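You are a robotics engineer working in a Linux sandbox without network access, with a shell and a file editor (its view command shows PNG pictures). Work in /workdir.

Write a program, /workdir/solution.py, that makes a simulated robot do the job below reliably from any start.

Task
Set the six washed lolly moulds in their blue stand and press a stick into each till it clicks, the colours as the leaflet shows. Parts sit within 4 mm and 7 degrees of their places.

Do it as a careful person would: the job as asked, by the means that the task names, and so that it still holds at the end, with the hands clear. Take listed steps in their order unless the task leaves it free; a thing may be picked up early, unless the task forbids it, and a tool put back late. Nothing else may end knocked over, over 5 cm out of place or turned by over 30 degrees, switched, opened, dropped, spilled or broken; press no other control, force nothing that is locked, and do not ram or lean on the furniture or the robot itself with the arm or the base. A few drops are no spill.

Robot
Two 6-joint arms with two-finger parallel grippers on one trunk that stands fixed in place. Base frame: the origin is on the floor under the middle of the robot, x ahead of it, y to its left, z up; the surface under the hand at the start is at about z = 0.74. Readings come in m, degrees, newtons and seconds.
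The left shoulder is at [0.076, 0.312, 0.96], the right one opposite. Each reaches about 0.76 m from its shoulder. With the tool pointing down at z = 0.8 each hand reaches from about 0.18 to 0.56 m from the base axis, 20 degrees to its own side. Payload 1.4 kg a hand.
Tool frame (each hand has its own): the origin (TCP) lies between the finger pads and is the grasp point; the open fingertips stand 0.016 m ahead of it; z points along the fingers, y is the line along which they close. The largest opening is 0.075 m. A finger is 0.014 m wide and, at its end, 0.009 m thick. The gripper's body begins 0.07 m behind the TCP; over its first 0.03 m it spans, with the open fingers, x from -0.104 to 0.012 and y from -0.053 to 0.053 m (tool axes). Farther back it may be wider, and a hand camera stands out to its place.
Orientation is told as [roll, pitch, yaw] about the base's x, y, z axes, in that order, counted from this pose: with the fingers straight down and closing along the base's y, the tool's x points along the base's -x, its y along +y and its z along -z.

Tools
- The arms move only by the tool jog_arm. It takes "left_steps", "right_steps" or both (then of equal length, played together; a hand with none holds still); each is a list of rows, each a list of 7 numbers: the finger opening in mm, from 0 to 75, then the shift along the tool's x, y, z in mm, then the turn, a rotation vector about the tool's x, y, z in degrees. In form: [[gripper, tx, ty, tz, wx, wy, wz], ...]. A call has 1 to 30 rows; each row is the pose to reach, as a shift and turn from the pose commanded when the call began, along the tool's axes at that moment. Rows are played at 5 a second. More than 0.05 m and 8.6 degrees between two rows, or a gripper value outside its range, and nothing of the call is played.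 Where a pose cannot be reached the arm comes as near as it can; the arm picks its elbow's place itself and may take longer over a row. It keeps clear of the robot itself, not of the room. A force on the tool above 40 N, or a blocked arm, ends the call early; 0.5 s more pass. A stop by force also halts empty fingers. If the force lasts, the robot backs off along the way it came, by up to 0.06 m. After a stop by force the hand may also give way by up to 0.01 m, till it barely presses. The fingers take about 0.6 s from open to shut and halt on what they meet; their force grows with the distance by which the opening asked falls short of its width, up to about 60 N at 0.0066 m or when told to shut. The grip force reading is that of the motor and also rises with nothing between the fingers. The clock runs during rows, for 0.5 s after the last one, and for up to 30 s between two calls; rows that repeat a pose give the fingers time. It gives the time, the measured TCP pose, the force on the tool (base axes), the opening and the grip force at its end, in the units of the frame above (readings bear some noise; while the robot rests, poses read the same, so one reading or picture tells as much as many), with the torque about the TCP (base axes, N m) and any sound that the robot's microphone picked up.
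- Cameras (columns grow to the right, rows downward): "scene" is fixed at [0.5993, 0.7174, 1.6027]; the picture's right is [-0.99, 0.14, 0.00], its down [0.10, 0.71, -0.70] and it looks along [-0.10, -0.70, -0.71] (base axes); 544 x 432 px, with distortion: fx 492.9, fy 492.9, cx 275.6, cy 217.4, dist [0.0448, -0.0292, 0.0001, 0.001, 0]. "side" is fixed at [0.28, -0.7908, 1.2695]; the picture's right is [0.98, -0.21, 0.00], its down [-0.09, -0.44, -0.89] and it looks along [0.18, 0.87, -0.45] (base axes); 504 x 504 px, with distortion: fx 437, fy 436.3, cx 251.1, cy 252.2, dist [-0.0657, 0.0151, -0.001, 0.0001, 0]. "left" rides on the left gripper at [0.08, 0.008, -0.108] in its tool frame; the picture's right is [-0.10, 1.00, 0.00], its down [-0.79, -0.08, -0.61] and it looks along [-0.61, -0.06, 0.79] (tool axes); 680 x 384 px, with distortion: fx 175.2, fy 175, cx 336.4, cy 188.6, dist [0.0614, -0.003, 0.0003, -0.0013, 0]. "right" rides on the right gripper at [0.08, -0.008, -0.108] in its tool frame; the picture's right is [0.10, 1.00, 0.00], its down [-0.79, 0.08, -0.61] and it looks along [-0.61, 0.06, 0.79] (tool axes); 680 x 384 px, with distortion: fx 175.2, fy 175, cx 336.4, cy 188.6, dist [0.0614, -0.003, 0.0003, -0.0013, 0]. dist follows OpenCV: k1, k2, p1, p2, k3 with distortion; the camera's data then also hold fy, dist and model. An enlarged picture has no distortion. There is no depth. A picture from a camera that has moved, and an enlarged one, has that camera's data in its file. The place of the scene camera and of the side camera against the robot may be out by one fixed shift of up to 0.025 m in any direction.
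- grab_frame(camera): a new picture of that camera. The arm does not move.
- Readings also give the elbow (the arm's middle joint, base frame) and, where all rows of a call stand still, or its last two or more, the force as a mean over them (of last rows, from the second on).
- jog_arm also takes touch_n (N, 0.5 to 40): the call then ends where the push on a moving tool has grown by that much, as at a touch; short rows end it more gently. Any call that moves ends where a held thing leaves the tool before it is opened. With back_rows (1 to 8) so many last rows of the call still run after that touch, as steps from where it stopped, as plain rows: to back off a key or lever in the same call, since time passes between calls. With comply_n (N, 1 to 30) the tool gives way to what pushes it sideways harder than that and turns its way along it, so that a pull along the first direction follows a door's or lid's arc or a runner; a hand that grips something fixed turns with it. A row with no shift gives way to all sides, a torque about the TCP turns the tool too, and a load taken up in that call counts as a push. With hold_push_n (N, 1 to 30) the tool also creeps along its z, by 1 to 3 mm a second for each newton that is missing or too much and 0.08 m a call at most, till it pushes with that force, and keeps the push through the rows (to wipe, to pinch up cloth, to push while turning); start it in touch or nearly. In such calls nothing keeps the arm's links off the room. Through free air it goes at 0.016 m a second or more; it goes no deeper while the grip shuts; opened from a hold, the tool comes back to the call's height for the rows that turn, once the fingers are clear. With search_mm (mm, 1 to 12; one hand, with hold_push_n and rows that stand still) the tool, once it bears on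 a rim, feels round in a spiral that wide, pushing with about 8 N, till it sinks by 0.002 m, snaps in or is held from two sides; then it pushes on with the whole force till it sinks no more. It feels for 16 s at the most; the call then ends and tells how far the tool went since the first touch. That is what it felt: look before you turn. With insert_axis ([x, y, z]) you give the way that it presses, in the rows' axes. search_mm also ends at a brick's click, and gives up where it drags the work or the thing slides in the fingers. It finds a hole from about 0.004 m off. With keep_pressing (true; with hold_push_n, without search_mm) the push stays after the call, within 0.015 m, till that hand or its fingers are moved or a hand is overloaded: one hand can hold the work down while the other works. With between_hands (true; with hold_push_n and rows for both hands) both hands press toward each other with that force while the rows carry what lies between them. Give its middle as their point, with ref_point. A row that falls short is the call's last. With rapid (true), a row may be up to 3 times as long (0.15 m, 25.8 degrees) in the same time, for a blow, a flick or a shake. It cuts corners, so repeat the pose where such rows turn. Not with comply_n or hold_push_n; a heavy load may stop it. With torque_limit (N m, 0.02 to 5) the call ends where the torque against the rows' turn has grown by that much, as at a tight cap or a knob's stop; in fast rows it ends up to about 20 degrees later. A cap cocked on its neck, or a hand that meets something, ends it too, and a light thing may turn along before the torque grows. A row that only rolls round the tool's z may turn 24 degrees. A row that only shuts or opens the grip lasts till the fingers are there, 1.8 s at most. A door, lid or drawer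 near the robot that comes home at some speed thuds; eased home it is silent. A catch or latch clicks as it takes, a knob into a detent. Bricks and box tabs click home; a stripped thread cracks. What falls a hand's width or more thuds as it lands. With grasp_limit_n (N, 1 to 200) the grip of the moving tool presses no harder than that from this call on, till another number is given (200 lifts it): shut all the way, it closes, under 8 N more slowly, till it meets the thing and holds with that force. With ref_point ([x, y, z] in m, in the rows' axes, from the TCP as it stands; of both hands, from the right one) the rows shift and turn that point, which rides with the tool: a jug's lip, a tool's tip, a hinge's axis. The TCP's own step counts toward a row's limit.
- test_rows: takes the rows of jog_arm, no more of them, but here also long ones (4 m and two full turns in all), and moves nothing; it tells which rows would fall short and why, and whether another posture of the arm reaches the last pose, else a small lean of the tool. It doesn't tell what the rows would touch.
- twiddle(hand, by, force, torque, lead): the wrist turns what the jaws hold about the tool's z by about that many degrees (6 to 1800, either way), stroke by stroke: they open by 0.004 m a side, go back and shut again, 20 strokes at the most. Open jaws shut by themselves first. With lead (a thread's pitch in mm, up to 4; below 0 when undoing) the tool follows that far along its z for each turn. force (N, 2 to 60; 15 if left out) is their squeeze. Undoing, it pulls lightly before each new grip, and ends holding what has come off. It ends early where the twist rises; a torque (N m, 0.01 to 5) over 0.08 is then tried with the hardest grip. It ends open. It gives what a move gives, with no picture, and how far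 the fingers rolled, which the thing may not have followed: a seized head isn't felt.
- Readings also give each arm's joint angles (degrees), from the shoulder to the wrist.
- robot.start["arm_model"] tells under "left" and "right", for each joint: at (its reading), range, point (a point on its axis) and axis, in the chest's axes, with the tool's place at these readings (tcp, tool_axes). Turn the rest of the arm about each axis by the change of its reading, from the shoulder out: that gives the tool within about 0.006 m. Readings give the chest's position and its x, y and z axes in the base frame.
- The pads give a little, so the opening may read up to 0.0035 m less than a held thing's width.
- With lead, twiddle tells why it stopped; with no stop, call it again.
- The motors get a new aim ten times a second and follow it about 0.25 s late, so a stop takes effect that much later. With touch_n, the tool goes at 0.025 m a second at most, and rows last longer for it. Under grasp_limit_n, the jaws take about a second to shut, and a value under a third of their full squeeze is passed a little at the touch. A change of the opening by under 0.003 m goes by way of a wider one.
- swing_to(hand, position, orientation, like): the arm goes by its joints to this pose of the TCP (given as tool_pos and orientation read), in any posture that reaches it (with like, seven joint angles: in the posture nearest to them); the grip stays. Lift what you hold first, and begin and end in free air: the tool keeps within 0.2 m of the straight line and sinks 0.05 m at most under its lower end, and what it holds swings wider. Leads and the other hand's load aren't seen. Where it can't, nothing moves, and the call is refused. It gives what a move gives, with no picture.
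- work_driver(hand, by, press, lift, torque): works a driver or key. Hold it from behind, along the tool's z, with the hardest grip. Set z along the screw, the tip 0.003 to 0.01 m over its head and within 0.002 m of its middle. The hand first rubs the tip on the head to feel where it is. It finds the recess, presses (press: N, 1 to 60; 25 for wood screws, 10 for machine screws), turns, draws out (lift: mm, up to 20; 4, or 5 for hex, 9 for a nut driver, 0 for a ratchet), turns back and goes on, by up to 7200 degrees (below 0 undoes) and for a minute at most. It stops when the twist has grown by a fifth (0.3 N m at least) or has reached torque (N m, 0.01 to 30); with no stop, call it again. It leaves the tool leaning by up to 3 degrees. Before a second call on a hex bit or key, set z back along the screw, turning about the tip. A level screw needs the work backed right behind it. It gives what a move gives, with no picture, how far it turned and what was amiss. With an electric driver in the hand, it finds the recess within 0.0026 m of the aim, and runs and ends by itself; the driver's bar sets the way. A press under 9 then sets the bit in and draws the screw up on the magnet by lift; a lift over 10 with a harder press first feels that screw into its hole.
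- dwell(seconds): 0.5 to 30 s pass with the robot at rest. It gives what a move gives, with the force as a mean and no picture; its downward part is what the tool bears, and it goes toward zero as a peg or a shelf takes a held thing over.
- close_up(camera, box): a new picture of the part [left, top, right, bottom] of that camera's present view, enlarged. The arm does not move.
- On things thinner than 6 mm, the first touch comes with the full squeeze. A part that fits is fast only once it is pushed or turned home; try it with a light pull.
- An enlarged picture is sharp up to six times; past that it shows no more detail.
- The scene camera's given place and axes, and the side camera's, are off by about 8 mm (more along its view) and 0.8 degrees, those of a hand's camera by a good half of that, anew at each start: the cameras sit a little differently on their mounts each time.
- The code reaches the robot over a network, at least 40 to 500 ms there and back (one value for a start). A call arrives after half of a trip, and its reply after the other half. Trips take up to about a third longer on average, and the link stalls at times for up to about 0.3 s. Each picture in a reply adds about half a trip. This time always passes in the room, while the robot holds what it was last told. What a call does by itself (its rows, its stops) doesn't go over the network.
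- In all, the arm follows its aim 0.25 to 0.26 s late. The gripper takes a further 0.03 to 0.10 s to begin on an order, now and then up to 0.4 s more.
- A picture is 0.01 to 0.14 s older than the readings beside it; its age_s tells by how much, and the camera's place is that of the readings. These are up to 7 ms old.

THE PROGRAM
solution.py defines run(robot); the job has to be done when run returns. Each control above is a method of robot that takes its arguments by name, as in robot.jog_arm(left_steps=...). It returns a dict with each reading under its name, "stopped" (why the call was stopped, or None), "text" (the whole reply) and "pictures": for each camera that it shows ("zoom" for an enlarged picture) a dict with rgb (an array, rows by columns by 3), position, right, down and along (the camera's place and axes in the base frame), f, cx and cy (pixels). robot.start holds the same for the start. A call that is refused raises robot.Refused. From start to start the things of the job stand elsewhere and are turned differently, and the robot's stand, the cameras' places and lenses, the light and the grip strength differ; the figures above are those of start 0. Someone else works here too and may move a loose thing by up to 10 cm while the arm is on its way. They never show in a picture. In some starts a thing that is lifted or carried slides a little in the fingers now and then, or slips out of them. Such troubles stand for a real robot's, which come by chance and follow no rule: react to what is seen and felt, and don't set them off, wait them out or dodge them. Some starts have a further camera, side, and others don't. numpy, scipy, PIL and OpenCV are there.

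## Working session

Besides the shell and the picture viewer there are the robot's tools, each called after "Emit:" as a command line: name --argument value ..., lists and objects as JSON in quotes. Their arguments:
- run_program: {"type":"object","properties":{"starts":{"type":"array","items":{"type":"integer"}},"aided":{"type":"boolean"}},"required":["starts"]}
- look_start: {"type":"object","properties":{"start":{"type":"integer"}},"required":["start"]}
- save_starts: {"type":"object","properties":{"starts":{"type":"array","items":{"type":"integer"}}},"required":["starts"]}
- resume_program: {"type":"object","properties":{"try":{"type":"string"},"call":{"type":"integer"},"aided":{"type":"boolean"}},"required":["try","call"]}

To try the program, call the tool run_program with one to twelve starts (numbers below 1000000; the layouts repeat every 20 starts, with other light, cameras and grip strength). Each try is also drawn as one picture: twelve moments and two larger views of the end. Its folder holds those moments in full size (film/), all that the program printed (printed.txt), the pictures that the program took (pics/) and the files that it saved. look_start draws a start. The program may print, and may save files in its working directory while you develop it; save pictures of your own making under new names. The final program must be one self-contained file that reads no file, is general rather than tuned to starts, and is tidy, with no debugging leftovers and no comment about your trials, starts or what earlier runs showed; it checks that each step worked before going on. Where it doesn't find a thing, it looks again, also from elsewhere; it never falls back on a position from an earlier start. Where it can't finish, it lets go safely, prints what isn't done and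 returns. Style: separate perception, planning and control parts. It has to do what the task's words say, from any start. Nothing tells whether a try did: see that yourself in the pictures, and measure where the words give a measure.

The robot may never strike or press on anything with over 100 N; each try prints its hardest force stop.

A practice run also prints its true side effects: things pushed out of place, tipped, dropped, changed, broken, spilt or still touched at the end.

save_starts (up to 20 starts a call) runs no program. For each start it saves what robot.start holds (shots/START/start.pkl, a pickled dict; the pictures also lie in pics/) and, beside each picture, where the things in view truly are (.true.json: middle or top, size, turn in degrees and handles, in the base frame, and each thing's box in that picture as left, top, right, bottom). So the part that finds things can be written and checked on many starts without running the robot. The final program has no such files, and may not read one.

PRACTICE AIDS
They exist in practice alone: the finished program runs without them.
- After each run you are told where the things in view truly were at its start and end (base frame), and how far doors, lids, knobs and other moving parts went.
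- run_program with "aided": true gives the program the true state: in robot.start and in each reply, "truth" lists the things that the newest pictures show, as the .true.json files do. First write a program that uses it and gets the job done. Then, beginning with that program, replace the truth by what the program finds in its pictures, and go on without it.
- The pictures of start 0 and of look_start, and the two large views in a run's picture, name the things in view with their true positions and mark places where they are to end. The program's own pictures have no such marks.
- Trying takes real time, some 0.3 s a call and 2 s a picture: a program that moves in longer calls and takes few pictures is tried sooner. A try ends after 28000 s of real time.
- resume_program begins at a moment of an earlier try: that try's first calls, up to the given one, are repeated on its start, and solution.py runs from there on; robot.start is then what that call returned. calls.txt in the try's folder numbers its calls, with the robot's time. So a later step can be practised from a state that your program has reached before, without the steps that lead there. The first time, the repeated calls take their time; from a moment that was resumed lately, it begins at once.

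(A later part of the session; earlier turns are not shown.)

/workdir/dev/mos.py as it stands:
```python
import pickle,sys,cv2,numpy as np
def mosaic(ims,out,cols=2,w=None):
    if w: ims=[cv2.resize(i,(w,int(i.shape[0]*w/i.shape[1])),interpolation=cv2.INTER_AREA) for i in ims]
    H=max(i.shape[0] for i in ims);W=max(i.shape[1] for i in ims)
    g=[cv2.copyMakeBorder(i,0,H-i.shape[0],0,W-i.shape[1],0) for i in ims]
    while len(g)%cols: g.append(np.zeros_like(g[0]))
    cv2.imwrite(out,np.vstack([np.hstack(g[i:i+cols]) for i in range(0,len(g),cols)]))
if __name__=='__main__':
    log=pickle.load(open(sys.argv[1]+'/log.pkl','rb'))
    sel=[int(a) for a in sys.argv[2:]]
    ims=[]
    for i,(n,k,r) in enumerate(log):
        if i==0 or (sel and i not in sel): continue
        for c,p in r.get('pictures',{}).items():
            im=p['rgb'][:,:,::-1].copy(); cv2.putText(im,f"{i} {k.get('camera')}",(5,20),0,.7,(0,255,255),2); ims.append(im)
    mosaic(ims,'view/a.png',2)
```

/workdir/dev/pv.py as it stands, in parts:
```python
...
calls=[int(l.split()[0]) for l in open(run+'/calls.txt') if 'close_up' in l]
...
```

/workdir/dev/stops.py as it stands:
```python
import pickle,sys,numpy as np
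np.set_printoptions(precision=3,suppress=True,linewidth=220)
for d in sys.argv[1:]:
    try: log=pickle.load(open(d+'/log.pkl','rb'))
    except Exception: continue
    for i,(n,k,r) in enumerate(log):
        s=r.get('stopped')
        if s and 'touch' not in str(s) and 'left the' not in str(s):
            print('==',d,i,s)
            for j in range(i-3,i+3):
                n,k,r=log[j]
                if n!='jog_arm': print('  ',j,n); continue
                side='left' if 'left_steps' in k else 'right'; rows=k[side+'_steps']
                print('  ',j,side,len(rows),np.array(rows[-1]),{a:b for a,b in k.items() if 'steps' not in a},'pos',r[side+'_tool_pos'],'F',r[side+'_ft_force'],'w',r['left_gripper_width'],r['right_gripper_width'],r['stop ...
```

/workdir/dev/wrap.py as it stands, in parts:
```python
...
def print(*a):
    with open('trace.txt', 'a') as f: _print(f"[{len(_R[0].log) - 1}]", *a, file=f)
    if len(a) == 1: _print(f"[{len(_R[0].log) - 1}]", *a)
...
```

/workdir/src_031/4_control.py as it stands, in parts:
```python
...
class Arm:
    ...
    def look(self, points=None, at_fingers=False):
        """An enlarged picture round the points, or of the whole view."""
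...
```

```bash
cd /workdir; cp solution_031.py solution.py; python3 dev/stops.py runs/032_start197 runs/032_start195 | cut -c1-260; grep -h -E "press|pull|click" runs/032_start195/trace.txt runs/032_start197/trace.txt | cut -c1-150
```

```text
[290] press 0 [ 0.3  1.3  0.8 -0.1 -0.2  0.2] [-0.1 -1.2  2.3]
[291] press 2 [ 1.1 -0.  -0.9 -0.1 -0.3 -0. ] [3.1 1.2 5.8]
[317] press 0 [-0.1  0.8  3.9  0.1 -0.  -0.1] [4.6 2.9 1.5]
[318] press 2 [ 0.4  0.2 -0.4  0.2 -0.2 -0.1] [ 0.2 -0.1  3.2]
[339] press 0 [ 0.5  1.3  0.6 -0.  -0.1  0. ] [4.2 1.8 3.5]
[340] press 2 [ 0.1  0.7 -0.7 -0.1 -0.1 -0. ] [1.3 0.2 5. ]
[362] press 0 [-0.4  0.3  1.8 -0.3 -0.   0.1] [0.7 0.1 2.4]
[363] press 2 [ 0.3 -0.3  0.4 -0.4  0.1 -0.1] [-1.5 -1.1  6.3]
[386] press 0 [-0.2 -0.9  0.2  0.1 -0.  -0. ] [0.6 1.4 4.8]
[414] press 0 [-0.6 -0.   3.8  0.  -0.1  0.1] [-0.9 -0.5  2.3]
[415] press 2 [ 0.9  1.1 -0.5  0.1 -0.3 -0. ] [0.1 0.3 4.6]
[422] All six moulds stand with their sticks clicked in.
[291] press 0 [ 0.1 -0.6  2.4  0.1 -0.4 -0.2] [1.1 0.8 2. ]
[292] press 2 [ 1.5 -0.6 -0.3  0.3 -0.4  0. ] [2.2 1.5 5.7]
[316] press 0 [-1.2  0.1  2.1 -0.   0.1  0.1] [0.3 0.1 2.1]
[317] press 2 [ 0.6 -0.1 -0.5 -0.   0.   0.1] [-6.9 -4.3  3.5]
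[344] press 0 [-0.2  0.2  4.4  0.1 -0.1 -0.1] [1.9 0.2 0.8]
[345] press 2 [ 0.8  0.2  0.3  0.3 -0.3 -0.2] [0.3 0.9 2.6]
[346] press 4 [ 1.4  1.7 -1.7  0.4 -0.4 -0.1] [ 0.3 -1.1  6.1]
[368] press 0 [ 0.5 -0.1  1.8 -0.   0.1  0.1] [-0.5  0.6  2.7]
[393] press 0 [-0.9  0.2  1.8  0.1 -0.1  0.1] [ 1.5 -0.3  3.5]
[394] press 2 [ 0.6 -1.   0.2  0.1 -0.1  0.1] [-2.2 -1.6  4.9]
[417] press 0 [-0.1 -2.1  3.9 -0.  -0.1 -0.1] [2.8 3.3 5.5]
[418] press 2 [ 0.3  1.7 -0.4  0.1 -0.3  0.1] [-4.9 -5.9  1.4]
[425] All six moulds stand with their sticks clicked in.
```

```bash
cd /workdir; python3 - <<'E'
L=[l.split() for l in open('runs/031_start197/calls.txt')]
t0=0;line=''
for n,t,_,name in (l[:4] for l in L):
    t=float(t)
    if name=='close_up':
        if int(n)>45: print(line,f'| {n} look@{t:.0f}')
        line=''
    else: line+=f' {t-t0:.1f}'
    t0=t
E
```

```text
 3.7 | 46 look@87
 1.2 2.6 0.9 0.9 0.9 1.9 1.4 1.4 0.9 1.3 6.0 5.9 | 59 look@113
 1.6 | 61 look@115
 2.8 0.9 0.9 0.9 2.6 0.9 0.9 0.9 1.1 1.3 5.5 4.2 | 74 look@138
 1.7 4.0 0.9 0.9 0.9 1.3 1.1 1.3 | 83 look@150
 4.7 3.8 1.3 | 87 look@160
 3.5 | 89 look@164
 1.3 2.4 1.7 1.4 0.9 0.9 1.5 6.2 6.1 | 99 look@186
 1.4 2.4 2.8 0.9 1.4 1.4 1.1 1.3 6.5 4.3 | 110 look@210
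 1.8 4.0 0.9 0.9 0.9 1.1 1.1 1.4 | 119 look@222
 5.1 2.9 1.1 | 123 look@232
 3.3 | 125 look@235
 2.7 0.9 1.8 1.5 0.9 1.4 1.3 5.1 4.1 | 135 look@255
 1.4 | 137 look@257
 2.7 0.9 0.9 0.9 2.8 1.4 1.5 1.3 1.2 1.3 5.3 3.3 | 150 look@280
 1.9 3.9 0.9 0.9 0.9 1.1 1.2 1.3 | 159 look@293
 5.5 3.3 1.1 | 163 look@303
 3.4 | 165 look@306
 1.2 2.4 1.0 0.9 1.0 2.0 1.4 1.0 0.9 1.3 6.3 5.9 | 178 look@332
 2.8 0.9 0.9 0.9 2.8 1.4 1.4 0.9 1.1 1.3 5.5 4.1 | 191 look@356
 1.7 3.9 1.0 0.8 0.9 1.3 1.2 1.3 | 200 look@368
 4.3 2.3 1.1 | 204 look@376
 3.3 | 206 look@380
 1.1 2.6 0.9 2.1 1.4 1.4 1.4 1.3 5.4 5.9 | 217 look@403
 1.2 2.5 0.8 2.8 1.4 1.4 1.4 1.1 1.3 5.5 4.4 | 229 look@427
 1.5 4.0 0.9 1.2 1.1 1.3 | 236 look@438
 4.8 3.1 1.1 | 240 look@447
 3.2 | 242 look@450
 1.2 2.5 1.0 0.9 1.7 1.4 0.9 0.9 1.3 5.3 5.9 | 254 look@473
 1.9 | 256 look@475
 2.8 2.8 1.4 1.3 1.4 1.1 1.4 5.5 3.9 | 266 look@497
 1.6 3.9 0.8 1.0 1.2 1.2 1.4 | 274 look@508
 3.9 1.1 | 277 look@514
 4.2 | 279 look@518
 1.3 2.5 0.9 2.4 1.3 1.4 1.4 1.9 3.2 | 289 look@534
 1.4 2.7 1.2 0.9 1.1 1.3 | 296 look@543
 2.9 1.3 | 299 look@548
 4.0 | 301 look@552
 2.7 0.9 2.4 0.8 1.4 1.4 1.9 3.4 | 310 look@567
 1.4 | 312 look@569
 1.4 2.9 0.9 1.2 1.1 1.0 1.4 | 320 look@579
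 4.0 1.3 | 323 look@584
 3.8 | 325 look@588
 2.8 0.9 1.0 2.3 1.3 1.4 1.4 1.9 4.3 | 335 look@606
 1.6 2.6 0.9 0.9 0.9 1.2 0.9 1.1 1.3 | 345 look@617
 3.9 1.1 | 348 look@622
 3.9 | 350 look@627
 1.2 2.5 0.8 2.2 1.3 1.4 1.4 2.4 3.4 | 360 look@643
 1.4 2.7 0.8 1.2 1.2 0.9 1.1 1.3 | 369 look@654
 3.4 1.1 | 372 look@659
 3.5 | 374 look@663
 2.8 2.7 1.4 1.4 1.5 1.8 3.9 | 382 look@678
 1.5 2.8 0.9 1.0 1.2 1.0 1.5 1.3 | 391 look@690
 3.3 1.7 | 394 look@695
 4.1 | 396 look@699
 1.2 | 398 look@701
 2.7 0.9 0.9 3.1 0.9 0.9 1.4 1.9 4.3 | 408 look@718
 1.4 2.6 0.9 0.9 0.9 1.2 0.9 1.6 1.3 | 418 look@730
 2.8 1.3 | 421 look@734
```

```bash
cd /workdir; cat > solution.py <<'E'
def run(robot):
    s = robot.start
    print(s.get("stopped"), s.get("right_ft_force"), s.get("right_gripper_width"), s.get("right_tool_pos"))
E
```

```text
(no output)
```

Emit:
resume_program --try "031_start197" --call 389

```text
start 197: the program ran to its end; ended at 679 s after 0 calls; force stops 0; side effects: lolly mould2 on the floor; picture: runs/033_start197/film.png
truly, at the start (base frame, m): lolly mould middle [0.583, 0.325, 0.771], turned -90.0 degrees; lolly mould middle [0.583, 0.25, 0.771], turned -90.0 degrees; lolly mould middle [0.583, 0.175, 0.771], turned -90.0 degrees; lolly mould middle [0.413, 0.325, 0.771], turned -90.0 degrees; lolly mould middle [0.413, 0.25, 0.771], turned -90.0 degrees; lolly mould middle [0.413, 0.175, 0.771], turned -90.0 degrees; lolly stick middle [0.405, -0.31, 0.802], turned -90.0 degrees; lolly stick middle [0.405, -0.21, 0.802], turned -90.0 degrees; lolly stick middle [0.485, -0.31, 0.802], turned -90.0 degrees; lolly stick middle [0.565, -0.21, 0.802], turned -90.0 degrees; lolly stick middle [0.565, -0.31, 0.802], turned -90.0 degrees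; lolly stick middle [0.485, -0.21, 0.802], turned -90.0 degrees
truly, at the end (base frame, m): lolly mould middle [0.448, 0.055, 0.803], turned 141.0 degrees; lolly mould middle [0.58, -0.154, 0.769], turned -110.0 degrees; lolly mould middle [0.087, 0.191, 0.065], turned 177.0 degrees; lolly mould middle [0.496, 0.016, 0.835], turned 104.0 degrees; lolly mould middle [0.532, 0.134, 0.769], turned -122.0 degrees; lolly mould middle [0.686, -0.1, 0.766], turned 139.0 degrees; lolly stick middle [0.513, 0.063, 0.811], turned -65.0 degrees; lolly stick middle [0.405, -0.211, 0.802], turned -94.0 degrees; lolly stick middle [0.485, -0.31, 0.802], turned -90.0 degrees; lolly stick middle [0.565, -0.21, 0.802], turned -90.0 degrees; lolly stick middle [0.565, -0.31, 0.802], turned -90.0 degrees; lolly stick middle [0.486, -0.209, 0.802], turned -92.0 degrees; mould stand middle [0.484, -0.011, 0.783], turned -90.0 degrees; wooden draining board middle [0.505, -0.01, 0.771], turned -90.0 degrees; ice lolly leaflet middle [0.829, 0.002, 0.873], turned -91.0 degrees
None [0.9, 0.5, 0.5] 0.0338 [0.4478, 0.0029, 0.9017]
```

```bash
cd /workdir; cp solution_031.py solution.py
```

```text
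(no output)
```

View /workdir/runs/033_start197/film.png

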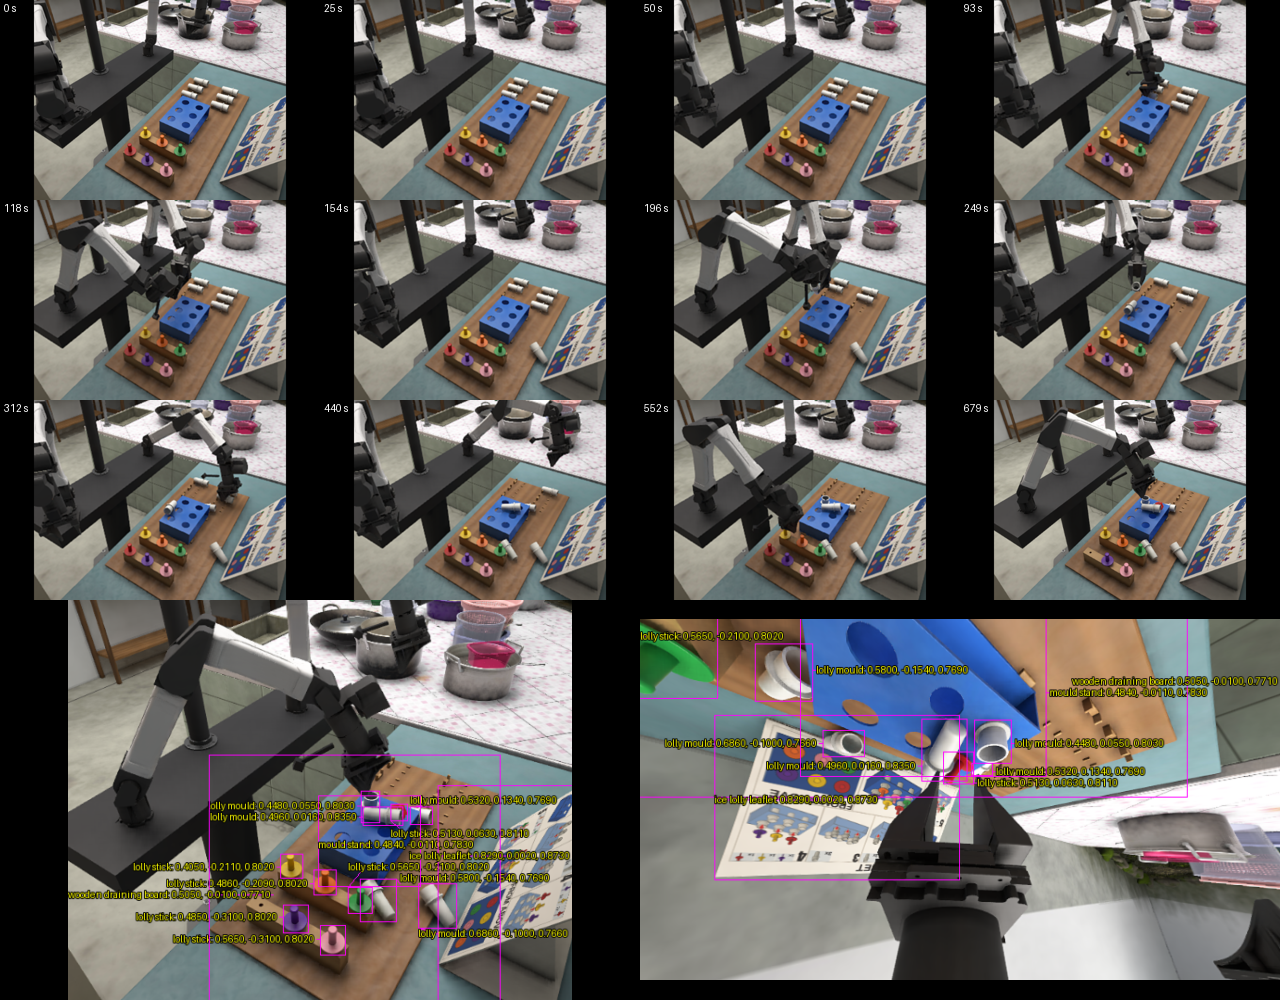

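```bash
cd /workdir; cmp solution.py solution_031.py && echo restored; paste <(awk '{print $1,$2,$4}' runs/031_start197/calls.txt) <(awk '{print $2,$4}' runs/033_start197/calls.txt) | awk 'NR%12==0' | head -40
```

```text
restored
12 17.7 jog_arm	17.7 jog_arm
24 37.2 jog_arm	36.9 jog_arm
36 59.8 close_up	58.9 close_up
48 91.1 jog_arm	89.8 jog_arm
60 114.4 jog_arm	113.3 jog_arm
72 133.3 jog_arm	132.9 jog_arm
84 154.8 jog_arm	153.9 jog_arm
96 173.9 jog_arm	173.5 jog_arm
108 205.6 jog_arm	205.1 jog_arm
120 227.4 jog_arm	227.1 jog_arm
132 245.7 jog_arm	244.3 jog_arm
144 267.8 jog_arm	265.1 jog_arm
156 290.0 jog_arm	287.5 jog_arm
168 310.9 jog_arm	308.2 jog_arm
180 335.5 jog_arm	333.3 jog_arm
192 357.7 jog_arm	354.4 jog_arm
204 376.2 close_up	373.1 close_up
216 403.2 jog_arm	399.1 jog_arm
228 427.2 jog_arm	422.2 jog_arm
240 446.7 close_up	441.7 close_up
252 467.2 jog_arm	462.1 jog_arm
264 493.1 jog_arm	486.9 jog_arm
276 513.4 jog_arm	507.1 jog_arm
288 534.2 jog_arm	527.2 jog_arm
300 551.7 jog_arm	544.6 jog_arm
312 568.6 close_up	561.0 close_up
324 588.0 jog_arm	580.8 jog_arm
336 607.3 jog_arm	600.0 jog_arm
348 622.5 close_up	615.9 close_up
360 643.4 close_up	635.0 close_up
372 658.9 close_up	651.1 close_up
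384 682.6 jog_arm	673.2 jog_arm
396 699.2 close_up	
408 717.8 close_up	
420 733.8 jog_arm	
```

Emit:
run_program --starts '[200,201,202,203,204,205,206,207,208,209,210,211]' --aided false

```text
start 200: the program ran to its end; ended at 764 s after 436 calls; force stops 0; side effects: none; picture: runs/034_start200/film.png
truly, at the start (base frame, m): lolly mould middle [0.583, 0.325, 0.771], turned -90.0 degrees; lolly mould middle [0.583, 0.25, 0.771], turned -90.0 degrees; lolly mould middle [0.583, 0.175, 0.771], turned -90.0 degrees; lolly mould middle [0.413, 0.325, 0.771], turned -90.0 degrees; lolly mould middle [0.413, 0.25, 0.771], turned -90.0 degrees; lolly mould middle [0.413, 0.175, 0.771], turned -90.0 degrees; lolly stick middle [0.405, -0.31, 0.802], turned -90.0 degrees; lolly stick middle [0.405, -0.21, 0.802], turned -90.0 degrees; lolly stick middle [0.485, -0.31, 0.802], turned -90.0 degrees; lolly stick middle [0.565, -0.21, 0.802], turned -90.0 degrees; lolly stick middle [0.565, -0.31, 0.802], turned -90.0 degrees; lolly stick middle [0.485, -0.21, 0.802], turned -90.0 degrees
truly, at the end (base frame, m): lolly mould middle [0.448, 0.057, 0.803], turned 144.0 degrees; lolly mould middle [0.448, -0.076, 0.803], turned 178.0 degrees; lolly mould middle [0.521, -0.009, 0.803], turned 134.0 degrees; lolly mould middle [0.45, -0.009, 0.803], turned 130.0 degrees; lolly mould middle [0.521, 0.056, 0.803], turned -138.0 degrees; lolly mould middle [0.521, -0.078, 0.803], turned 132.0 degrees; lolly stick middle [0.521, 0.056, 0.838], turned -39.0 degrees; lolly stick middle [0.521, -0.009, 0.838], turned -99.0 degrees; lolly stick middle [0.521, -0.078, 0.838], turned -74.0 degrees; lolly stick middle [0.448, 0.057, 0.838],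 turned -57.0 degrees; lolly stick middle [0.45, -0.009, 0.838], turned -70.0 degrees; lolly stick middle [0.448, -0.076, 0.838], turned -35.0 degrees
back left mould: the white mould slipped out of the left hand
front right mould: the left arm was stopped: stopped in row 9 (left hand): the held thing left the tool; the commanded pose is now the measured one
All six moulds stand with their sticks clicked in.

start 201: the program ran to its end; ended at 812 s after 401 calls; force stops 0; side effects: none; picture: runs/034_start201/film.png
truly, at the start (base frame, m): lolly mould middle [0.583, 0.325, 0.771], turned -90.0 degrees; lolly mould middle [0.583, 0.25, 0.771], turned -90.0 degrees; lolly mould middle [0.583, 0.175, 0.771], turned -90.0 degrees; lolly mould middle [0.413, 0.325, 0.771], turned -90.0 degrees; lolly mould middle [0.413, 0.25, 0.771], turned -90.0 degrees; lolly mould middle [0.413, 0.175, 0.771], turned -90.0 degrees; lolly stick middle [0.405, -0.31, 0.802], turned -90.0 degrees; lolly stick middle [0.405, -0.21, 0.802], turned -90.0 degrees; lolly stick middle [0.485, -0.31, 0.802], turned -90.0 degrees; lolly stick middle [0.565, -0.21, 0.802], turned -90.0 degrees; lolly stick middle [0.565, -0.31, 0.802], turned -90.0 degrees; lolly stick middle [0.485, -0.21, 0.802], turned -90.0 degrees
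truly, at the end (base frame, m): lolly mould middle [0.449, 0.056, 0.803], turned 141.0 degrees; lolly mould middle [0.447, -0.078, 0.803], turned 145.0 degrees; lolly mould middle [0.522, -0.009, 0.803], turned 135.0 degrees; lolly mould middle [0.447, -0.011, 0.803], turned 140.0 degrees; lolly mould middle [0.522, 0.057, 0.803], turned 140.0 degrees; lolly mould middle [0.52, -0.078, 0.803], turned 132.0 degrees; lolly stick middle [0.522, 0.057, 0.838], turned -67.0 degrees; lolly stick middle [0.522, -0.009, 0.838], turned -92.0 degrees; lolly stick middle [0.52, -0.078, 0.838], turned -50.0 degrees; lolly stick middle [0.449, 0.056, 0.838], turned -57.0 degrees; lolly stick middle [0.447, -0.011, 0.838], turned -59.0 degrees; lolly stick middle [0.447, -0.078, 0.838], turned -46.0 degrees
All six moulds stand with their sticks clicked in.

start 202: the program ran to its end; ended at 722 s after 412 calls; force stops 0; side effects: none; picture: runs/034_start202/film.png
truly, at the start (base frame, m): lolly mould middle [0.583, 0.325, 0.771], turned -90.0 degrees; lolly mould middle [0.583, 0.25, 0.771], turned -90.0 degrees; lolly mould middle [0.583, 0.175, 0.771], turned -90.0 degrees; lolly mould middle [0.413, 0.325, 0.771], turned -90.0 degrees; lolly mould middle [0.413, 0.25, 0.771], turned -90.0 degrees; lolly mould middle [0.413, 0.175, 0.771], turned -90.0 degrees; lolly stick middle [0.405, -0.31, 0.802], turned -90.0 degrees; lolly stick middle [0.405, -0.21, 0.802], turned -90.0 degrees; lolly stick middle [0.485, -0.31, 0.802], turned -90.0 degrees; lolly stick middle [0.565, -0.21, 0.802], turned -90.0 degrees; lolly stick middle [0.565, -0.31, 0.802], turned -90.0 degrees; lolly stick middle [0.485, -0.21, 0.802], turned -90.0 degrees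; mould stand middle [0.485, -0.01, 0.783], turned -90.0 degrees; wooden draining board middle [0.505, -0.01, 0.771], turned -90.0 degrees
truly, at the end (base frame, m): lolly mould middle [0.448, 0.058, 0.803], turned 154.0 degrees; lolly mould middle [0.448, -0.076, 0.803], turned 145.0 degrees; lolly mould middle [0.52, -0.009, 0.803], turned 134.0 degrees; lolly mould middle [0.448, -0.009, 0.803], turned 126.0 degrees; lolly mould middle [0.521, 0.055, 0.803], turned 135.0 degrees; lolly mould middle [0.521, -0.076, 0.803], turned 132.0 degrees; lolly stick middle [0.521, 0.055, 0.838], turned -41.0 degrees; lolly stick middle [0.52, -0.009, 0.838], turned -99.0 degrees; lolly stick middle [0.521, -0.076, 0.838], turned -50.0 degrees; lolly stick middle [0.448, 0.058, 0.838], turned -62.0 degrees; lolly stick middle [0.448, -0.009, 0.838], turned -58.0 degrees; lolly stick middle [0.448, -0.076, 0.838], turned -48.0 degrees
All six moulds stand with their sticks clicked in.

start 203: the program ran to its end; ended at 713 s after 405 calls; force stops 0; side effects: none; picture: runs/034_start203/film.png
truly, at the start (base frame, m): lolly mould middle [0.583, 0.325, 0.771], turned -90.0 degrees; lolly mould middle [0.583, 0.25, 0.771], turned -90.0 degrees; lolly mould middle [0.583, 0.175, 0.771], turned -90.0 degrees; lolly mould middle [0.413, 0.325, 0.771], turned -90.0 degrees; lolly mould middle [0.413, 0.25, 0.771], turned -90.0 degrees; lolly mould middle [0.413, 0.175, 0.771], turned -90.0 degrees; lolly stick middle [0.405, -0.31, 0.802], turned -90.0 degrees; lolly stick middle [0.405, -0.21, 0.802], turned -90.0 degrees; lolly stick middle [0.485, -0.31, 0.802], turned -90.0 degrees; lolly stick middle [0.565, -0.21, 0.802], turned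 -90.0 degrees; lolly stick middle [0.565, -0.31, 0.802], turned -90.0 degrees; lolly stick middle [0.485, -0.21, 0.802], turned -90.0 degrees
truly, at the end (base frame, m): lolly mould middle [0.448, 0.058, 0.803], turned -136.0 degrees; lolly mould middle [0.449, -0.077, 0.803], turned -135.0 degrees; lolly mould middle [0.521, -0.011, 0.803], turned 153.0 degrees; lolly mould middle [0.45, -0.011, 0.803], turned 127.0 degrees; lolly mould middle [0.52, 0.056, 0.803], turned 142.0 degrees; lolly mould middle [0.521, -0.078, 0.803], turned 135.0 degrees; lolly stick middle [0.52, 0.056, 0.838], turned -82.0 degrees; lolly stick middle [0.521, -0.011, 0.838], turned -101.0 degrees; lolly stick middle [0.521, -0.078, 0.838], turned -78.0 degrees; lolly stick middle [0.448, 0.058, 0.838], turned -56.0 degrees; lolly stick middle [0.45, -0.011, 0.838], turned -73.0 degrees; lolly stick middle [0.449, -0.077, 0.838], turned -70.0 degrees
All six moulds stand with their sticks clicked in.

start 204: the program ran to its end; ended at 701 s after 429 calls; force stops 0; side effects: none; picture: runs/034_start204/film.png
truly, at the start (base frame, m): lolly mould middle [0.583, 0.325, 0.771], turned -90.0 degrees; lolly mould middle [0.583, 0.25, 0.771], turned -90.0 degrees; lolly mould middle [0.583, 0.175, 0.771], turned -90.0 degrees; lolly mould middle [0.413, 0.325, 0.771], turned -90.0 degrees; lolly mould middle [0.413, 0.25, 0.771], turned -90.0 degrees; lolly mould middle [0.413, 0.175, 0.771], turned -90.0 degrees; lolly stick middle [0.405, -0.31, 0.802], turned -90.0 degrees; lolly stick middle [0.405, -0.21, 0.802], turned -90.0 degrees; lolly stick middle [0.485, -0.31, 0.802], turned -90.0 degrees; lolly stick middle [0.565, -0.21, 0.802], turned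 -90.0 degrees; lolly stick middle [0.565, -0.31, 0.802], turned -90.0 degrees; lolly stick middle [0.485, -0.21, 0.802], turned -90.0 degrees
truly, at the end (base frame, m): lolly mould middle [0.45, 0.055, 0.803], turned 143.0 degrees; lolly mould middle [0.447, -0.076, 0.803], turned 131.0 degrees; lolly mould middle [0.521, -0.01, 0.803], turned 144.0 degrees; lolly mould middle [0.449, -0.01, 0.803], turned 123.0 degrees; lolly mould middle [0.519, 0.056, 0.803], turned 132.0 degrees; lolly mould middle [0.522, -0.079, 0.803], turned 133.0 degrees; lolly stick middle [0.519, 0.056, 0.838], turned -72.0 degrees; lolly stick middle [0.521, -0.01, 0.838], turned -90.0 degrees; lolly stick middle [0.522, -0.079, 0.838], turned -106.0 degrees; lolly stick middle [0.45, 0.055, 0.838], turned -65.0 degrees; lolly stick middle [0.449, -0.01, 0.838], turned -70.0 degrees; lolly stick middle [0.447, -0.076, 0.838], turned -41.0 degrees
All six moulds stand with their sticks clicked in.

start 205: the program ran to its end; ended at 715 s after 407 calls; force stops 0; side effects: none; picture: runs/034_start205/film.png
truly, at the start (base frame, m): lolly mould middle [0.583, 0.325, 0.771], turned -90.0 degrees; lolly mould middle [0.583, 0.25, 0.771], turned -90.0 degrees; lolly mould middle [0.583, 0.175, 0.771], turned -90.0 degrees; lolly mould middle [0.413, 0.325, 0.771], turned -90.0 degrees; lolly mould middle [0.413, 0.25, 0.771], turned -90.0 degrees; lolly mould middle [0.413, 0.175, 0.771], turned -90.0 degrees; lolly stick middle [0.405, -0.31, 0.802], turned -90.0 degrees; lolly stick middle [0.405, -0.21, 0.802], turned -90.0 degrees; lolly stick middle [0.485, -0.31, 0.802], turned -90.0 degrees; lolly stick middle [0.565, -0.21, 0.802], turned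 -90.0 degrees; lolly stick middle [0.565, -0.31, 0.802], turned -90.0 degrees; lolly stick middle [0.485, -0.21, 0.802], turned -90.0 degrees
truly, at the end (base frame, m): lolly mould middle [0.45, 0.057, 0.803], turned 152.0 degrees; lolly mould middle [0.448, -0.076, 0.803], turned 128.0 degrees; lolly mould middle [0.523, -0.01, 0.803], turned 142.0 degrees; lolly mould middle [0.449, -0.011, 0.803], turned 123.0 degrees; lolly mould middle [0.521, 0.056, 0.803], turned -139.0 degrees; lolly mould middle [0.521, -0.077, 0.803], turned 133.0 degrees; lolly stick middle [0.521, 0.056, 0.838], turned -61.0 degrees; lolly stick middle [0.523, -0.01, 0.838], turned -96.0 degrees; lolly stick middle [0.521, -0.077, 0.838], turned -93.0 degrees; lolly stick middle [0.45, 0.057, 0.838], turned -81.0 degrees; lolly stick middle [0.449, -0.011, 0.838], turned -71.0 degrees; lolly stick middle [0.448, -0.076, 0.838], turned -43.0 degrees
All six moulds stand with their sticks clicked in.

start 206: the program ran to its end; ended at 715 s after 419 calls; force stops 0; side effects: none; picture: runs/034_start206/film.png
truly, at the start (base frame, m): lolly mould middle [0.583, 0.325, 0.771], turned -90.0 degrees; lolly mould middle [0.583, 0.25, 0.771], turned -90.0 degrees; lolly mould middle [0.583, 0.175, 0.771], turned -90.0 degrees; lolly mould middle [0.413, 0.325, 0.771], turned -90.0 degrees; lolly mould middle [0.413, 0.25, 0.771], turned -90.0 degrees; lolly mould middle [0.413, 0.175, 0.771], turned -90.0 degrees; lolly stick middle [0.405, -0.31, 0.802], turned -90.0 degrees; lolly stick middle [0.405, -0.21, 0.802], turned -90.0 degrees; lolly stick middle [0.485, -0.31, 0.802], turned -90.0 degrees; lolly stick middle [0.565, -0.21, 0.802], turned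 -90.0 degrees; lolly stick middle [0.565, -0.31, 0.802], turned -90.0 degrees; lolly stick middle [0.485, -0.21, 0.802], turned -90.0 degrees
truly, at the end (base frame, m): lolly mould middle [0.448, 0.056, 0.803], turned -136.0 degrees; lolly mould middle [0.448, -0.077, 0.803], turned 124.0 degrees; lolly mould middle [0.52, -0.009, 0.803], turned 135.0 degrees; lolly mould middle [0.447, -0.009, 0.803], turned 124.0 degrees; lolly mould middle [0.521, 0.056, 0.803], turned -142.0 degrees; lolly mould middle [0.522, -0.076, 0.803], turned 134.0 degrees; lolly stick middle [0.521, 0.056, 0.838], turned -25.0 degrees; lolly stick middle [0.52, -0.009, 0.838], turned -105.0 degrees; lolly stick middle [0.522, -0.076, 0.838], turned -79.0 degrees; lolly stick middle [0.448, 0.056, 0.838], turned -55.0 degrees; lolly stick middle [0.447, -0.009, 0.838], turned -74.0 degrees; lolly stick middle [0.448, -0.077, 0.838], turned -46.0 degrees
All six moulds stand with their sticks clicked in.

start 207: the program ran to its end; ended at 943 s after 484 calls; force stops 0; side effects: none; picture: runs/034_start207/film.png
truly, at the start (base frame, m): lolly mould middle [0.583, 0.325, 0.771], turned -90.0 degrees; lolly mould middle [0.583, 0.25, 0.771], turned -90.0 degrees; lolly mould middle [0.583, 0.175, 0.771], turned -90.0 degrees; lolly mould middle [0.413, 0.325, 0.771], turned -90.0 degrees; lolly mould middle [0.413, 0.25, 0.771], turned -90.0 degrees; lolly mould middle [0.413, 0.175, 0.771], turned -90.0 degrees; lolly stick middle [0.405, -0.31, 0.802], turned -90.0 degrees; lolly stick middle [0.405, -0.21, 0.802], turned -90.0 degrees; lolly stick middle [0.485, -0.31, 0.802], turned -90.0 degrees; lolly stick middle [0.565, -0.21, 0.802],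 turned -90.0 degrees; lolly stick middle [0.565, -0.31, 0.802], turned -90.0 degrees; lolly stick middle [0.485, -0.21, 0.802], turned -90.0 degrees; mould stand middle [0.485, -0.01, 0.783], turned -90.0 degrees; wooden draining board middle [0.505, -0.01, 0.771], turned -90.0 degrees
truly, at the end (base frame, m): lolly mould middle [0.45, 0.056, 0.803], turned 154.0 degrees; lolly mould middle [0.45, -0.078, 0.803], turned 162.0 degrees; lolly mould middle [0.521, -0.012, 0.803], turned 132.0 degrees; lolly mould middle [0.448, -0.009, 0.803], turned 125.0 degrees; lolly mould middle [0.51, 0.129, 0.771], turned -100.0 degrees; lolly mould middle [0.523, -0.078, 0.803], turned 134.0 degrees; lolly stick middle [0.545, 0.123, 0.772], turned 80.0 degrees; lolly stick middle [0.521, -0.012, 0.838], turned -100.0 degrees; lolly stick middle [0.523, -0.078, 0.838], turned -103.0 degrees; lolly stick middle [0.45, 0.056, 0.838], turned -61.0 degrees; lolly stick middle [0.448, -0.009, 0.838], turned -72.0 degrees; lolly stick middle [0.45, -0.078, 0.838], turned -38.0 degrees
back left stick: no loose red stick was found
back left stick: the red stick is not seen in the hand
Not done: back left mould, back left stick

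start 208: the program ran to its end; ended at 863 s after 411 calls; force stops 0; side effects: none; picture: runs/034_start208/film.png
truly, at the start (base frame, m): lolly mould middle [0.583, 0.325, 0.771], turned -90.0 degrees; lolly mould middle [0.583, 0.25, 0.771], turned -90.0 degrees; lolly mould middle [0.583, 0.175, 0.771], turned -90.0 degrees; lolly mould middle [0.413, 0.325, 0.771], turned -90.0 degrees; lolly mould middle [0.413, 0.25, 0.771], turned -90.0 degrees; lolly mould middle [0.413, 0.175, 0.771], turned -90.0 degrees; lolly stick middle [0.405, -0.31, 0.802], turned -90.0 degrees; lolly stick middle [0.405, -0.21, 0.802], turned -90.0 degrees; lolly stick middle [0.485, -0.31, 0.802], turned -90.0 degrees; lolly stick middle [0.565, -0.21, 0.802], turned -90.0 degrees; lolly stick middle [0.565, -0.31, 0.802], turned -90.0 degrees; lolly stick middle [0.485, -0.21, 0.802], turned -90.0 degrees
truly, at the end (base frame, m): lolly mould middle [0.448, 0.056, 0.803], turned 157.0 degrees; lolly mould middle [0.45, -0.076, 0.803], turned 144.0 degrees; lolly mould middle [0.521, -0.009, 0.803], turned 133.0 degrees; lolly mould middle [0.449, -0.009, 0.803], turned 155.0 degrees; lolly mould middle [0.521, 0.057, 0.803], turned -135.0 degrees; lolly mould middle [0.523, -0.076, 0.803], turned 135.0 degrees; lolly stick middle [0.521, 0.057, 0.838], turned -20.0 degrees; lolly stick middle [0.521, -0.009, 0.838], turned -102.0 degrees; lolly stick middle [0.523, -0.076, 0.838], turned -57.0 degrees; lolly stick middle [0.448, 0.056, 0.838], turned -58.0 degrees; lolly stick middle [0.449, -0.009, 0.838], turned -66.0 degrees; lolly stick middle [0.45, -0.076, 0.838], turned -67.0 degrees
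All six moulds stand with their sticks clicked in.

start 209: the program ran to its end; ended at 850 s after 456 calls; force stops 1, the hardest at 40 N; side effects: none; picture: runs/034_start209/film.png
truly, at the start (base frame, m): lolly mould middle [0.583, 0.325, 0.771], turned -90.0 degrees; lolly mould middle [0.583, 0.25, 0.771], turned -90.0 degrees; lolly mould middle [0.583, 0.175, 0.771], turned -90.0 degrees; lolly mould middle [0.413, 0.325, 0.771], turned -90.0 degrees; lolly mould middle [0.413, 0.25, 0.771], turned -90.0 degrees; lolly mould middle [0.413, 0.175, 0.771], turned -90.0 degrees; lolly stick middle [0.405, -0.31, 0.802], turned -90.0 degrees; lolly stick middle [0.405, -0.21, 0.802], turned -90.0 degrees; lolly stick middle [0.485, -0.31, 0.802], turned -90.0 degrees; lolly stick middle [0.565, -0.21, 0.802], turned -90.0 degrees; lolly stick middle [0.565, -0.31, 0.802], turned -90.0 degrees; lolly stick middle [0.485, -0.21, 0.802], turned -90.0 degrees
truly, at the end (base frame, m): lolly mould middle [0.45, 0.057, 0.803], turned 145.0 degrees; lolly mould middle [0.45, -0.075, 0.803], turned 129.0 degrees; lolly mould middle [0.523, -0.011, 0.803], turned -120.0 degrees; lolly mould middle [0.45, -0.008, 0.803], turned 128.0 degrees; lolly mould middle [0.523, 0.056, 0.803], turned 143.0 degrees; lolly mould middle [0.523, -0.076, 0.803], turned 138.0 degrees; lolly stick middle [0.523, 0.056, 0.838], turned -62.0 degrees; lolly stick middle [0.523, -0.011, 0.838], turned -97.0 degrees; lolly stick middle [0.523, -0.076, 0.838], turned -72.0 degrees; lolly stick middle [0.45, 0.057, 0.838], turned -63.0 degrees; lolly stick middle [0.45, -0.008, 0.838], turned -71.0 degrees; lolly stick middle [0.45, -0.075, 0.838],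 turned -43.0 degrees
back middle mould: the fingers did not close on the white mould
back middle mould: the fingers did not close on the white mould
All six moulds stand with their sticks clicked in.

start 210: the program ran to its end; ended at 775 s after 400 calls; force stops 0; side effects: none; picture: runs/034_start210/film.png
truly, at the start (base frame, m): lolly mould middle [0.583, 0.325, 0.771], turned -90.0 degrees; lolly mould middle [0.583, 0.25, 0.771], turned -90.0 degrees; lolly mould middle [0.583, 0.175, 0.771], turned -90.0 degrees; lolly mould middle [0.413, 0.325, 0.771], turned -90.0 degrees; lolly mould middle [0.413, 0.25, 0.771], turned -90.0 degrees; lolly mould middle [0.413, 0.175, 0.771], turned -90.0 degrees; lolly stick middle [0.405, -0.31, 0.802], turned -90.0 degrees; lolly stick middle [0.405, -0.21, 0.802], turned -90.0 degrees; lolly stick middle [0.485, -0.31, 0.802], turned -90.0 degrees; lolly stick middle [0.565, -0.21, 0.802], turned -90.0 degrees; lolly stick middle [0.565, -0.31, 0.802], turned -90.0 degrees; lolly stick middle [0.485, -0.21, 0.802], turned -90.0 degrees
truly, at the end (base frame, m): lolly mould middle [0.45, 0.057, 0.803], turned 141.0 degrees; lolly mould middle [0.45, -0.076, 0.803], turned 126.0 degrees; lolly mould middle [0.522, -0.009, 0.803], turned 152.0 degrees; lolly mould middle [0.451, -0.011, 0.803], turned 128.0 degrees; lolly mould middle [0.522, 0.055, 0.803], turned 138.0 degrees; lolly mould middle [0.522, -0.077, 0.803], turned 139.0 degrees; lolly stick middle [0.522, 0.055, 0.838], turned -30.0 degrees; lolly stick middle [0.522, -0.009, 0.838], turned -48.0 degrees; lolly stick middle [0.522, -0.077, 0.838], turned -55.0 degrees; lolly stick middle [0.45, 0.057, 0.838],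 turned -59.0 degrees; lolly stick middle [0.451, -0.011, 0.838], turned -65.0 degrees; lolly stick middle [0.45, -0.076, 0.838], turned -52.0 degrees
All six moulds stand with their sticks clicked in.

start 211: the program ran to its end; ended at 758 s after 408 calls; force stops 0; side effects: none; picture: runs/034_start211/film.png
truly, at the start (base frame, m): lolly mould middle [0.583, 0.325, 0.771], turned -90.0 degrees; lolly mould middle [0.583, 0.25, 0.771], turned -90.0 degrees; lolly mould middle [0.583, 0.175, 0.771], turned -90.0 degrees; lolly mould middle [0.413, 0.325, 0.771], turned -90.0 degrees; lolly mould middle [0.413, 0.25, 0.771], turned -90.0 degrees; lolly mould middle [0.413, 0.175, 0.771], turned -90.0 degrees; lolly stick middle [0.405, -0.31, 0.802], turned -90.0 degrees; lolly stick middle [0.405, -0.21, 0.802], turned -90.0 degrees; lolly stick middle [0.485, -0.31, 0.802], turned -90.0 degrees; lolly stick middle [0.565, -0.21, 0.802], turned -90.0 degrees; lolly stick middle [0.565, -0.31, 0.802], turned -90.0 degrees; lolly stick middle [0.485, -0.21, 0.802], turned -90.0 degrees
truly, at the end (base frame, m): lolly mould middle [0.447, 0.058, 0.803], turned 146.0 degrees; lolly mould middle [0.448, -0.075, 0.803], turned 125.0 degrees; lolly mould middle [0.519, -0.008, 0.803], turned 134.0 degrees; lolly mould middle [0.45, -0.009, 0.803], turned 103.0 degrees; lolly mould middle [0.519, 0.059, 0.803], turned 142.0 degrees; lolly mould middle [0.519, -0.075, 0.803], turned 133.0 degrees; lolly stick middle [0.519, 0.059, 0.838], turned -64.0 degrees; lolly stick middle [0.519, -0.008, 0.838], turned -105.0 degrees; lolly stick middle [0.519, -0.075, 0.838], turned -73.0 degrees; lolly stick middle [0.447, 0.058, 0.838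], turned -43.0 degrees; lolly stick middle [0.45, -0.009, 0.838], turned -73.0 degrees; lolly stick middle [0.448, -0.075, 0.838], turned -47.0 degrees
All six moulds stand with their sticks clicked in.
```

```bash
cd /workdir; cat dev/pv.py; ls runs/034_start207/pics | sed -n '1,400p' | grep png | awk -F_ '{printf "%s ",$1}'; echo; ls runs/034_start207/film; python3 - <<'E'
L=[l.split() for l in open('runs/034_start207/calls.txt')]
t0=0;line=''
for n,t,_,name in (l[:4] for l in L):
    t=float(t)
    if name=='close_up':
        if int(n)>255: print(line,f'| {n}@{t:.0f}',end=' ')
        line=''
    else: line+=f' {t-t0:.1f}'
    t0=t
E
```

```text
"""pv.py RUN call... : raw pictures of a plain run by call number"""
import sys,glob,cv2
sys.path.insert(0,'/workdir/dev')
from mos import mosaic
run=sys.argv[1]
calls=[int(l.split()[0]) for l in open(run+'/calls.txt') if 'close_up' in l]
pics=sorted(glob.glob(run+'/pics/*_zoom.png'),key=lambda f:int(f.split('/')[-1].split('_')[0]))
assert len(calls)==len(pics),(len(calls),len(pics))
m=dict(zip(calls,pics)); lo,hi=int(sys.argv[2]),int(sys.argv[3]); ims=[]
for c in calls:
    if lo<=c<=hi:
        im=cv2.imread(m[c]); cv2.putText(im,str(c),(5,25),0,.9,(0,255,0),2); ims.append(im)
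mosaic(ims,'view/a.png',3,520)
000 000 000 000 004 006 008 009 012 014 017 019 023 025 028 029 032 034 037 039 043 046 050 053 057 059 075 088 096 101 104 116 132 138 143 145 157 173 181 186 188 202 215 222 227 229 242 256 266 270 272 286 300 310 313 315 325 332 335 337 349 358 361 364 373 375 384 388 390 401 408 412 414 423 425 436 439 441 453 461 464 468 472 475 477 479 482 485 487 490 492 495 497 499 502 505 507 511 513 515 527 535 
00_0s.png
01_39s.png
02_68s.png
03_110s.png
04_165s.png
05_219s.png
06_309s.png
07_385s.png
08_528s.png
09_728s.png
10_814s.png
11_943s.png
 1.1 2.5 0.8 0.9 2.7 0.9 1.3 1.4 1.1 1.3 5.5 3.5 | 260@494  1.7 4.0 1.0 0.9 0.8 1.3 1.1 1.2 | 269@506  3.9 1.1 | 272@511  4.4 | 274@516  2.6 0.9 2.8 1.3 1.4 1.5 1.8 3.2 | 283@532  1.5 2.8 0.8 1.2 1.1 1.3 | 290@540  3.0 1.5 | 293@545  4.2 | 295@550  2.6 0.9 0.9 0.9 2.3 1.3 1.5 1.4 1.9 3.4 | 306@567  1.6 3.0 0.9 0.8 1.3 0.9 1.1 1.3 | 315@578  4.1 1.6 | 318@584  3.6 | 320@587  2.7 0.9 2.8 1.3 0.9 0.9 1.9 5.1 | 329@604  1.6 | 331@606  1.7 2.8 0.9 0.8 1.3 0.9 1.0 1.3 | 340@617  3.7 1.6 | 343@622  4.5 | 345@627  1.3 2.4 0.9 0.9 2.2 1.4 1.4 0.9 1.9 3.1 | 356@643  1.6 2.7 0.9 1.2 1.1 1.2 | 363@652  3.5 1.6 | 366@657  4.2 | 368@662  2.7 0.9 2.3 1.3 1.4 0.9 1.9 4.3 | 377@678  1.4 | 379@679  1.5 2.9 1.0 0.8 0.9 1.3 0.8 1.1 1.3 | 389@691  3.5 1.3 | 392@696  4.7 | 394@701  1.1 2.5 0.9 0.8 0.9 2.7 1.4 1.3 1.4 1.9 4.3 | 406@720  1.5 2.8 0.8 1.3 1.1 1.2 | 413@729  2.8 1.3 | 416@733  6.2 3.9 1.0 | 420@745  26.5 4.1 | 423@776  5.5 3.5 | 426@785  17.2 | 428@802  2.5 | 430@805  2.9 3.5 | 433@811  2.7 | 435@814  2.4 | 437@817  2.9 2.7 | 440@822  2.2 | 442@825  2.0 3.5 | 445@830  2.3 | 447@833  4.6 | 449@838  6.3 2.9 | 452@847  3.2 3.8 | 455@854  2.6 | 457@857  6.5 4.7 | 460@868  13.8 | 462@882  4.5 | 464@887  2.9 0.8 0.9 0.9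 2.4 0.9 0.9 0.9 1.8 5.1 | 475@905  2.2 4.7 3.0 1.1 1.3 3.6 4.3 | 483@925 
```

```bash
cd /workdir; python3 dev/pv.py runs/034_start207 320 366
```

```text
(no output)
```

View /workdir/view/a.png

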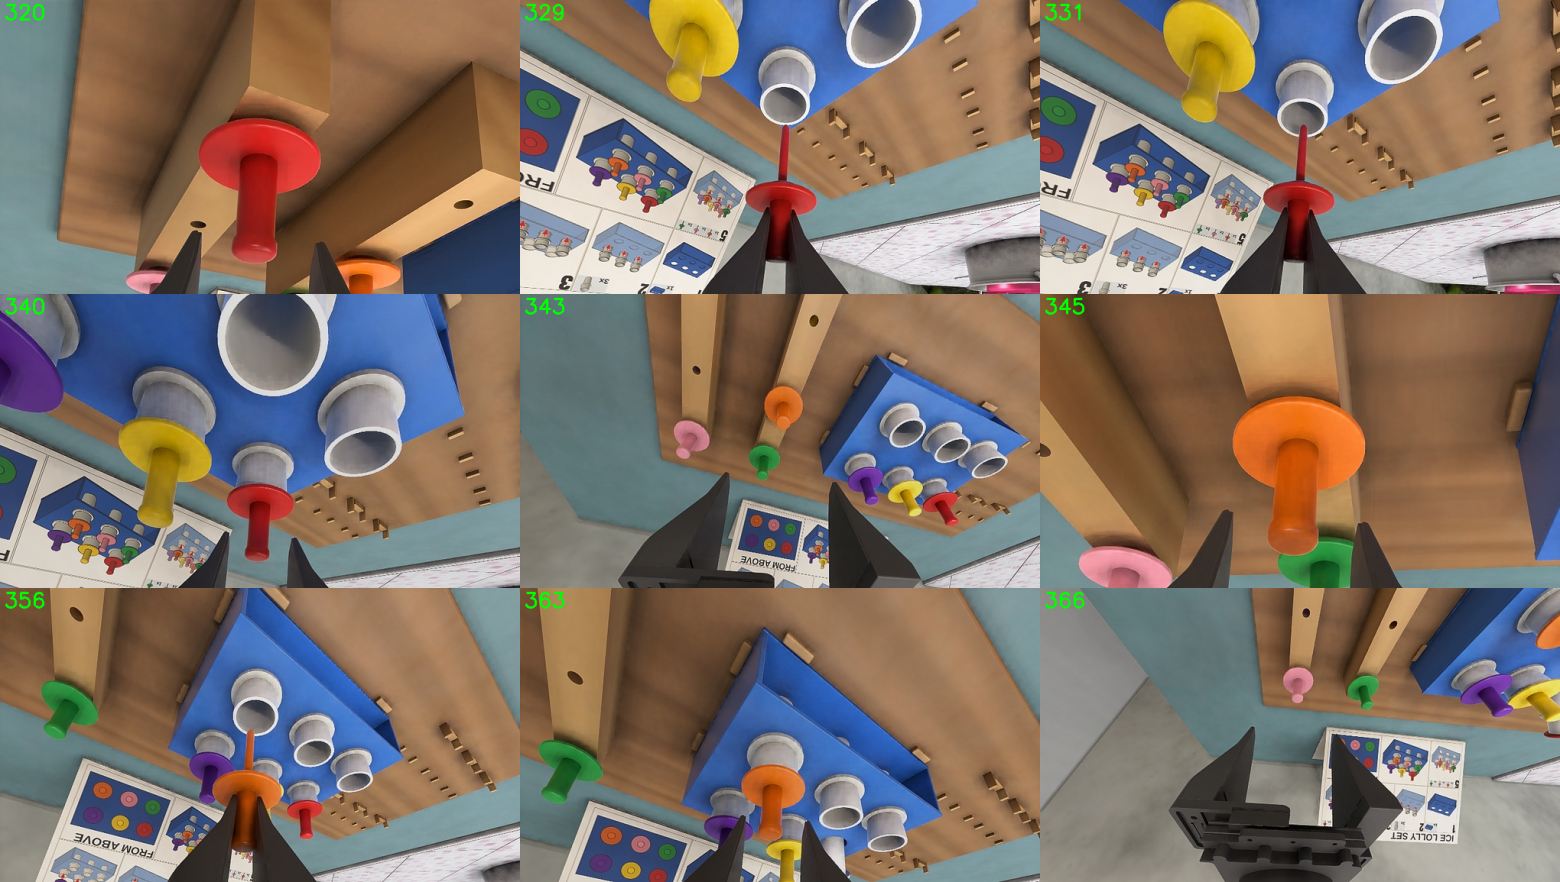

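```bash
cd /workdir; python3 - <<'E'
import sys,glob,cv2
sys.path.insert(0,'/workdir/dev')
from mos import mosaic
run='runs/034_start207'
calls=[int(l.split()[0]) for l in open(run+'/calls.txt') if 'close_up' in l]
pics=sorted(glob.glob(run+'/pics/*_zoom.png'),key=lambda f:int(f.split('/')[-1].split('_')[0]))
m=dict(zip(calls,pics)); ims=[]
for c in (413,416,420,460,462,464,475,483):
    im=cv2.imread(m[c]); cv2.putText(im,str(c),(5,25),0,.9,(0,255,0),2); ims.append(im)
mosaic(ims,'view/a.png',2,680)
print(m[416],m[460])
E
```

```text
runs/034_start207/pics/464_zoom.png runs/034_start207/pics/511_zoom.png
```

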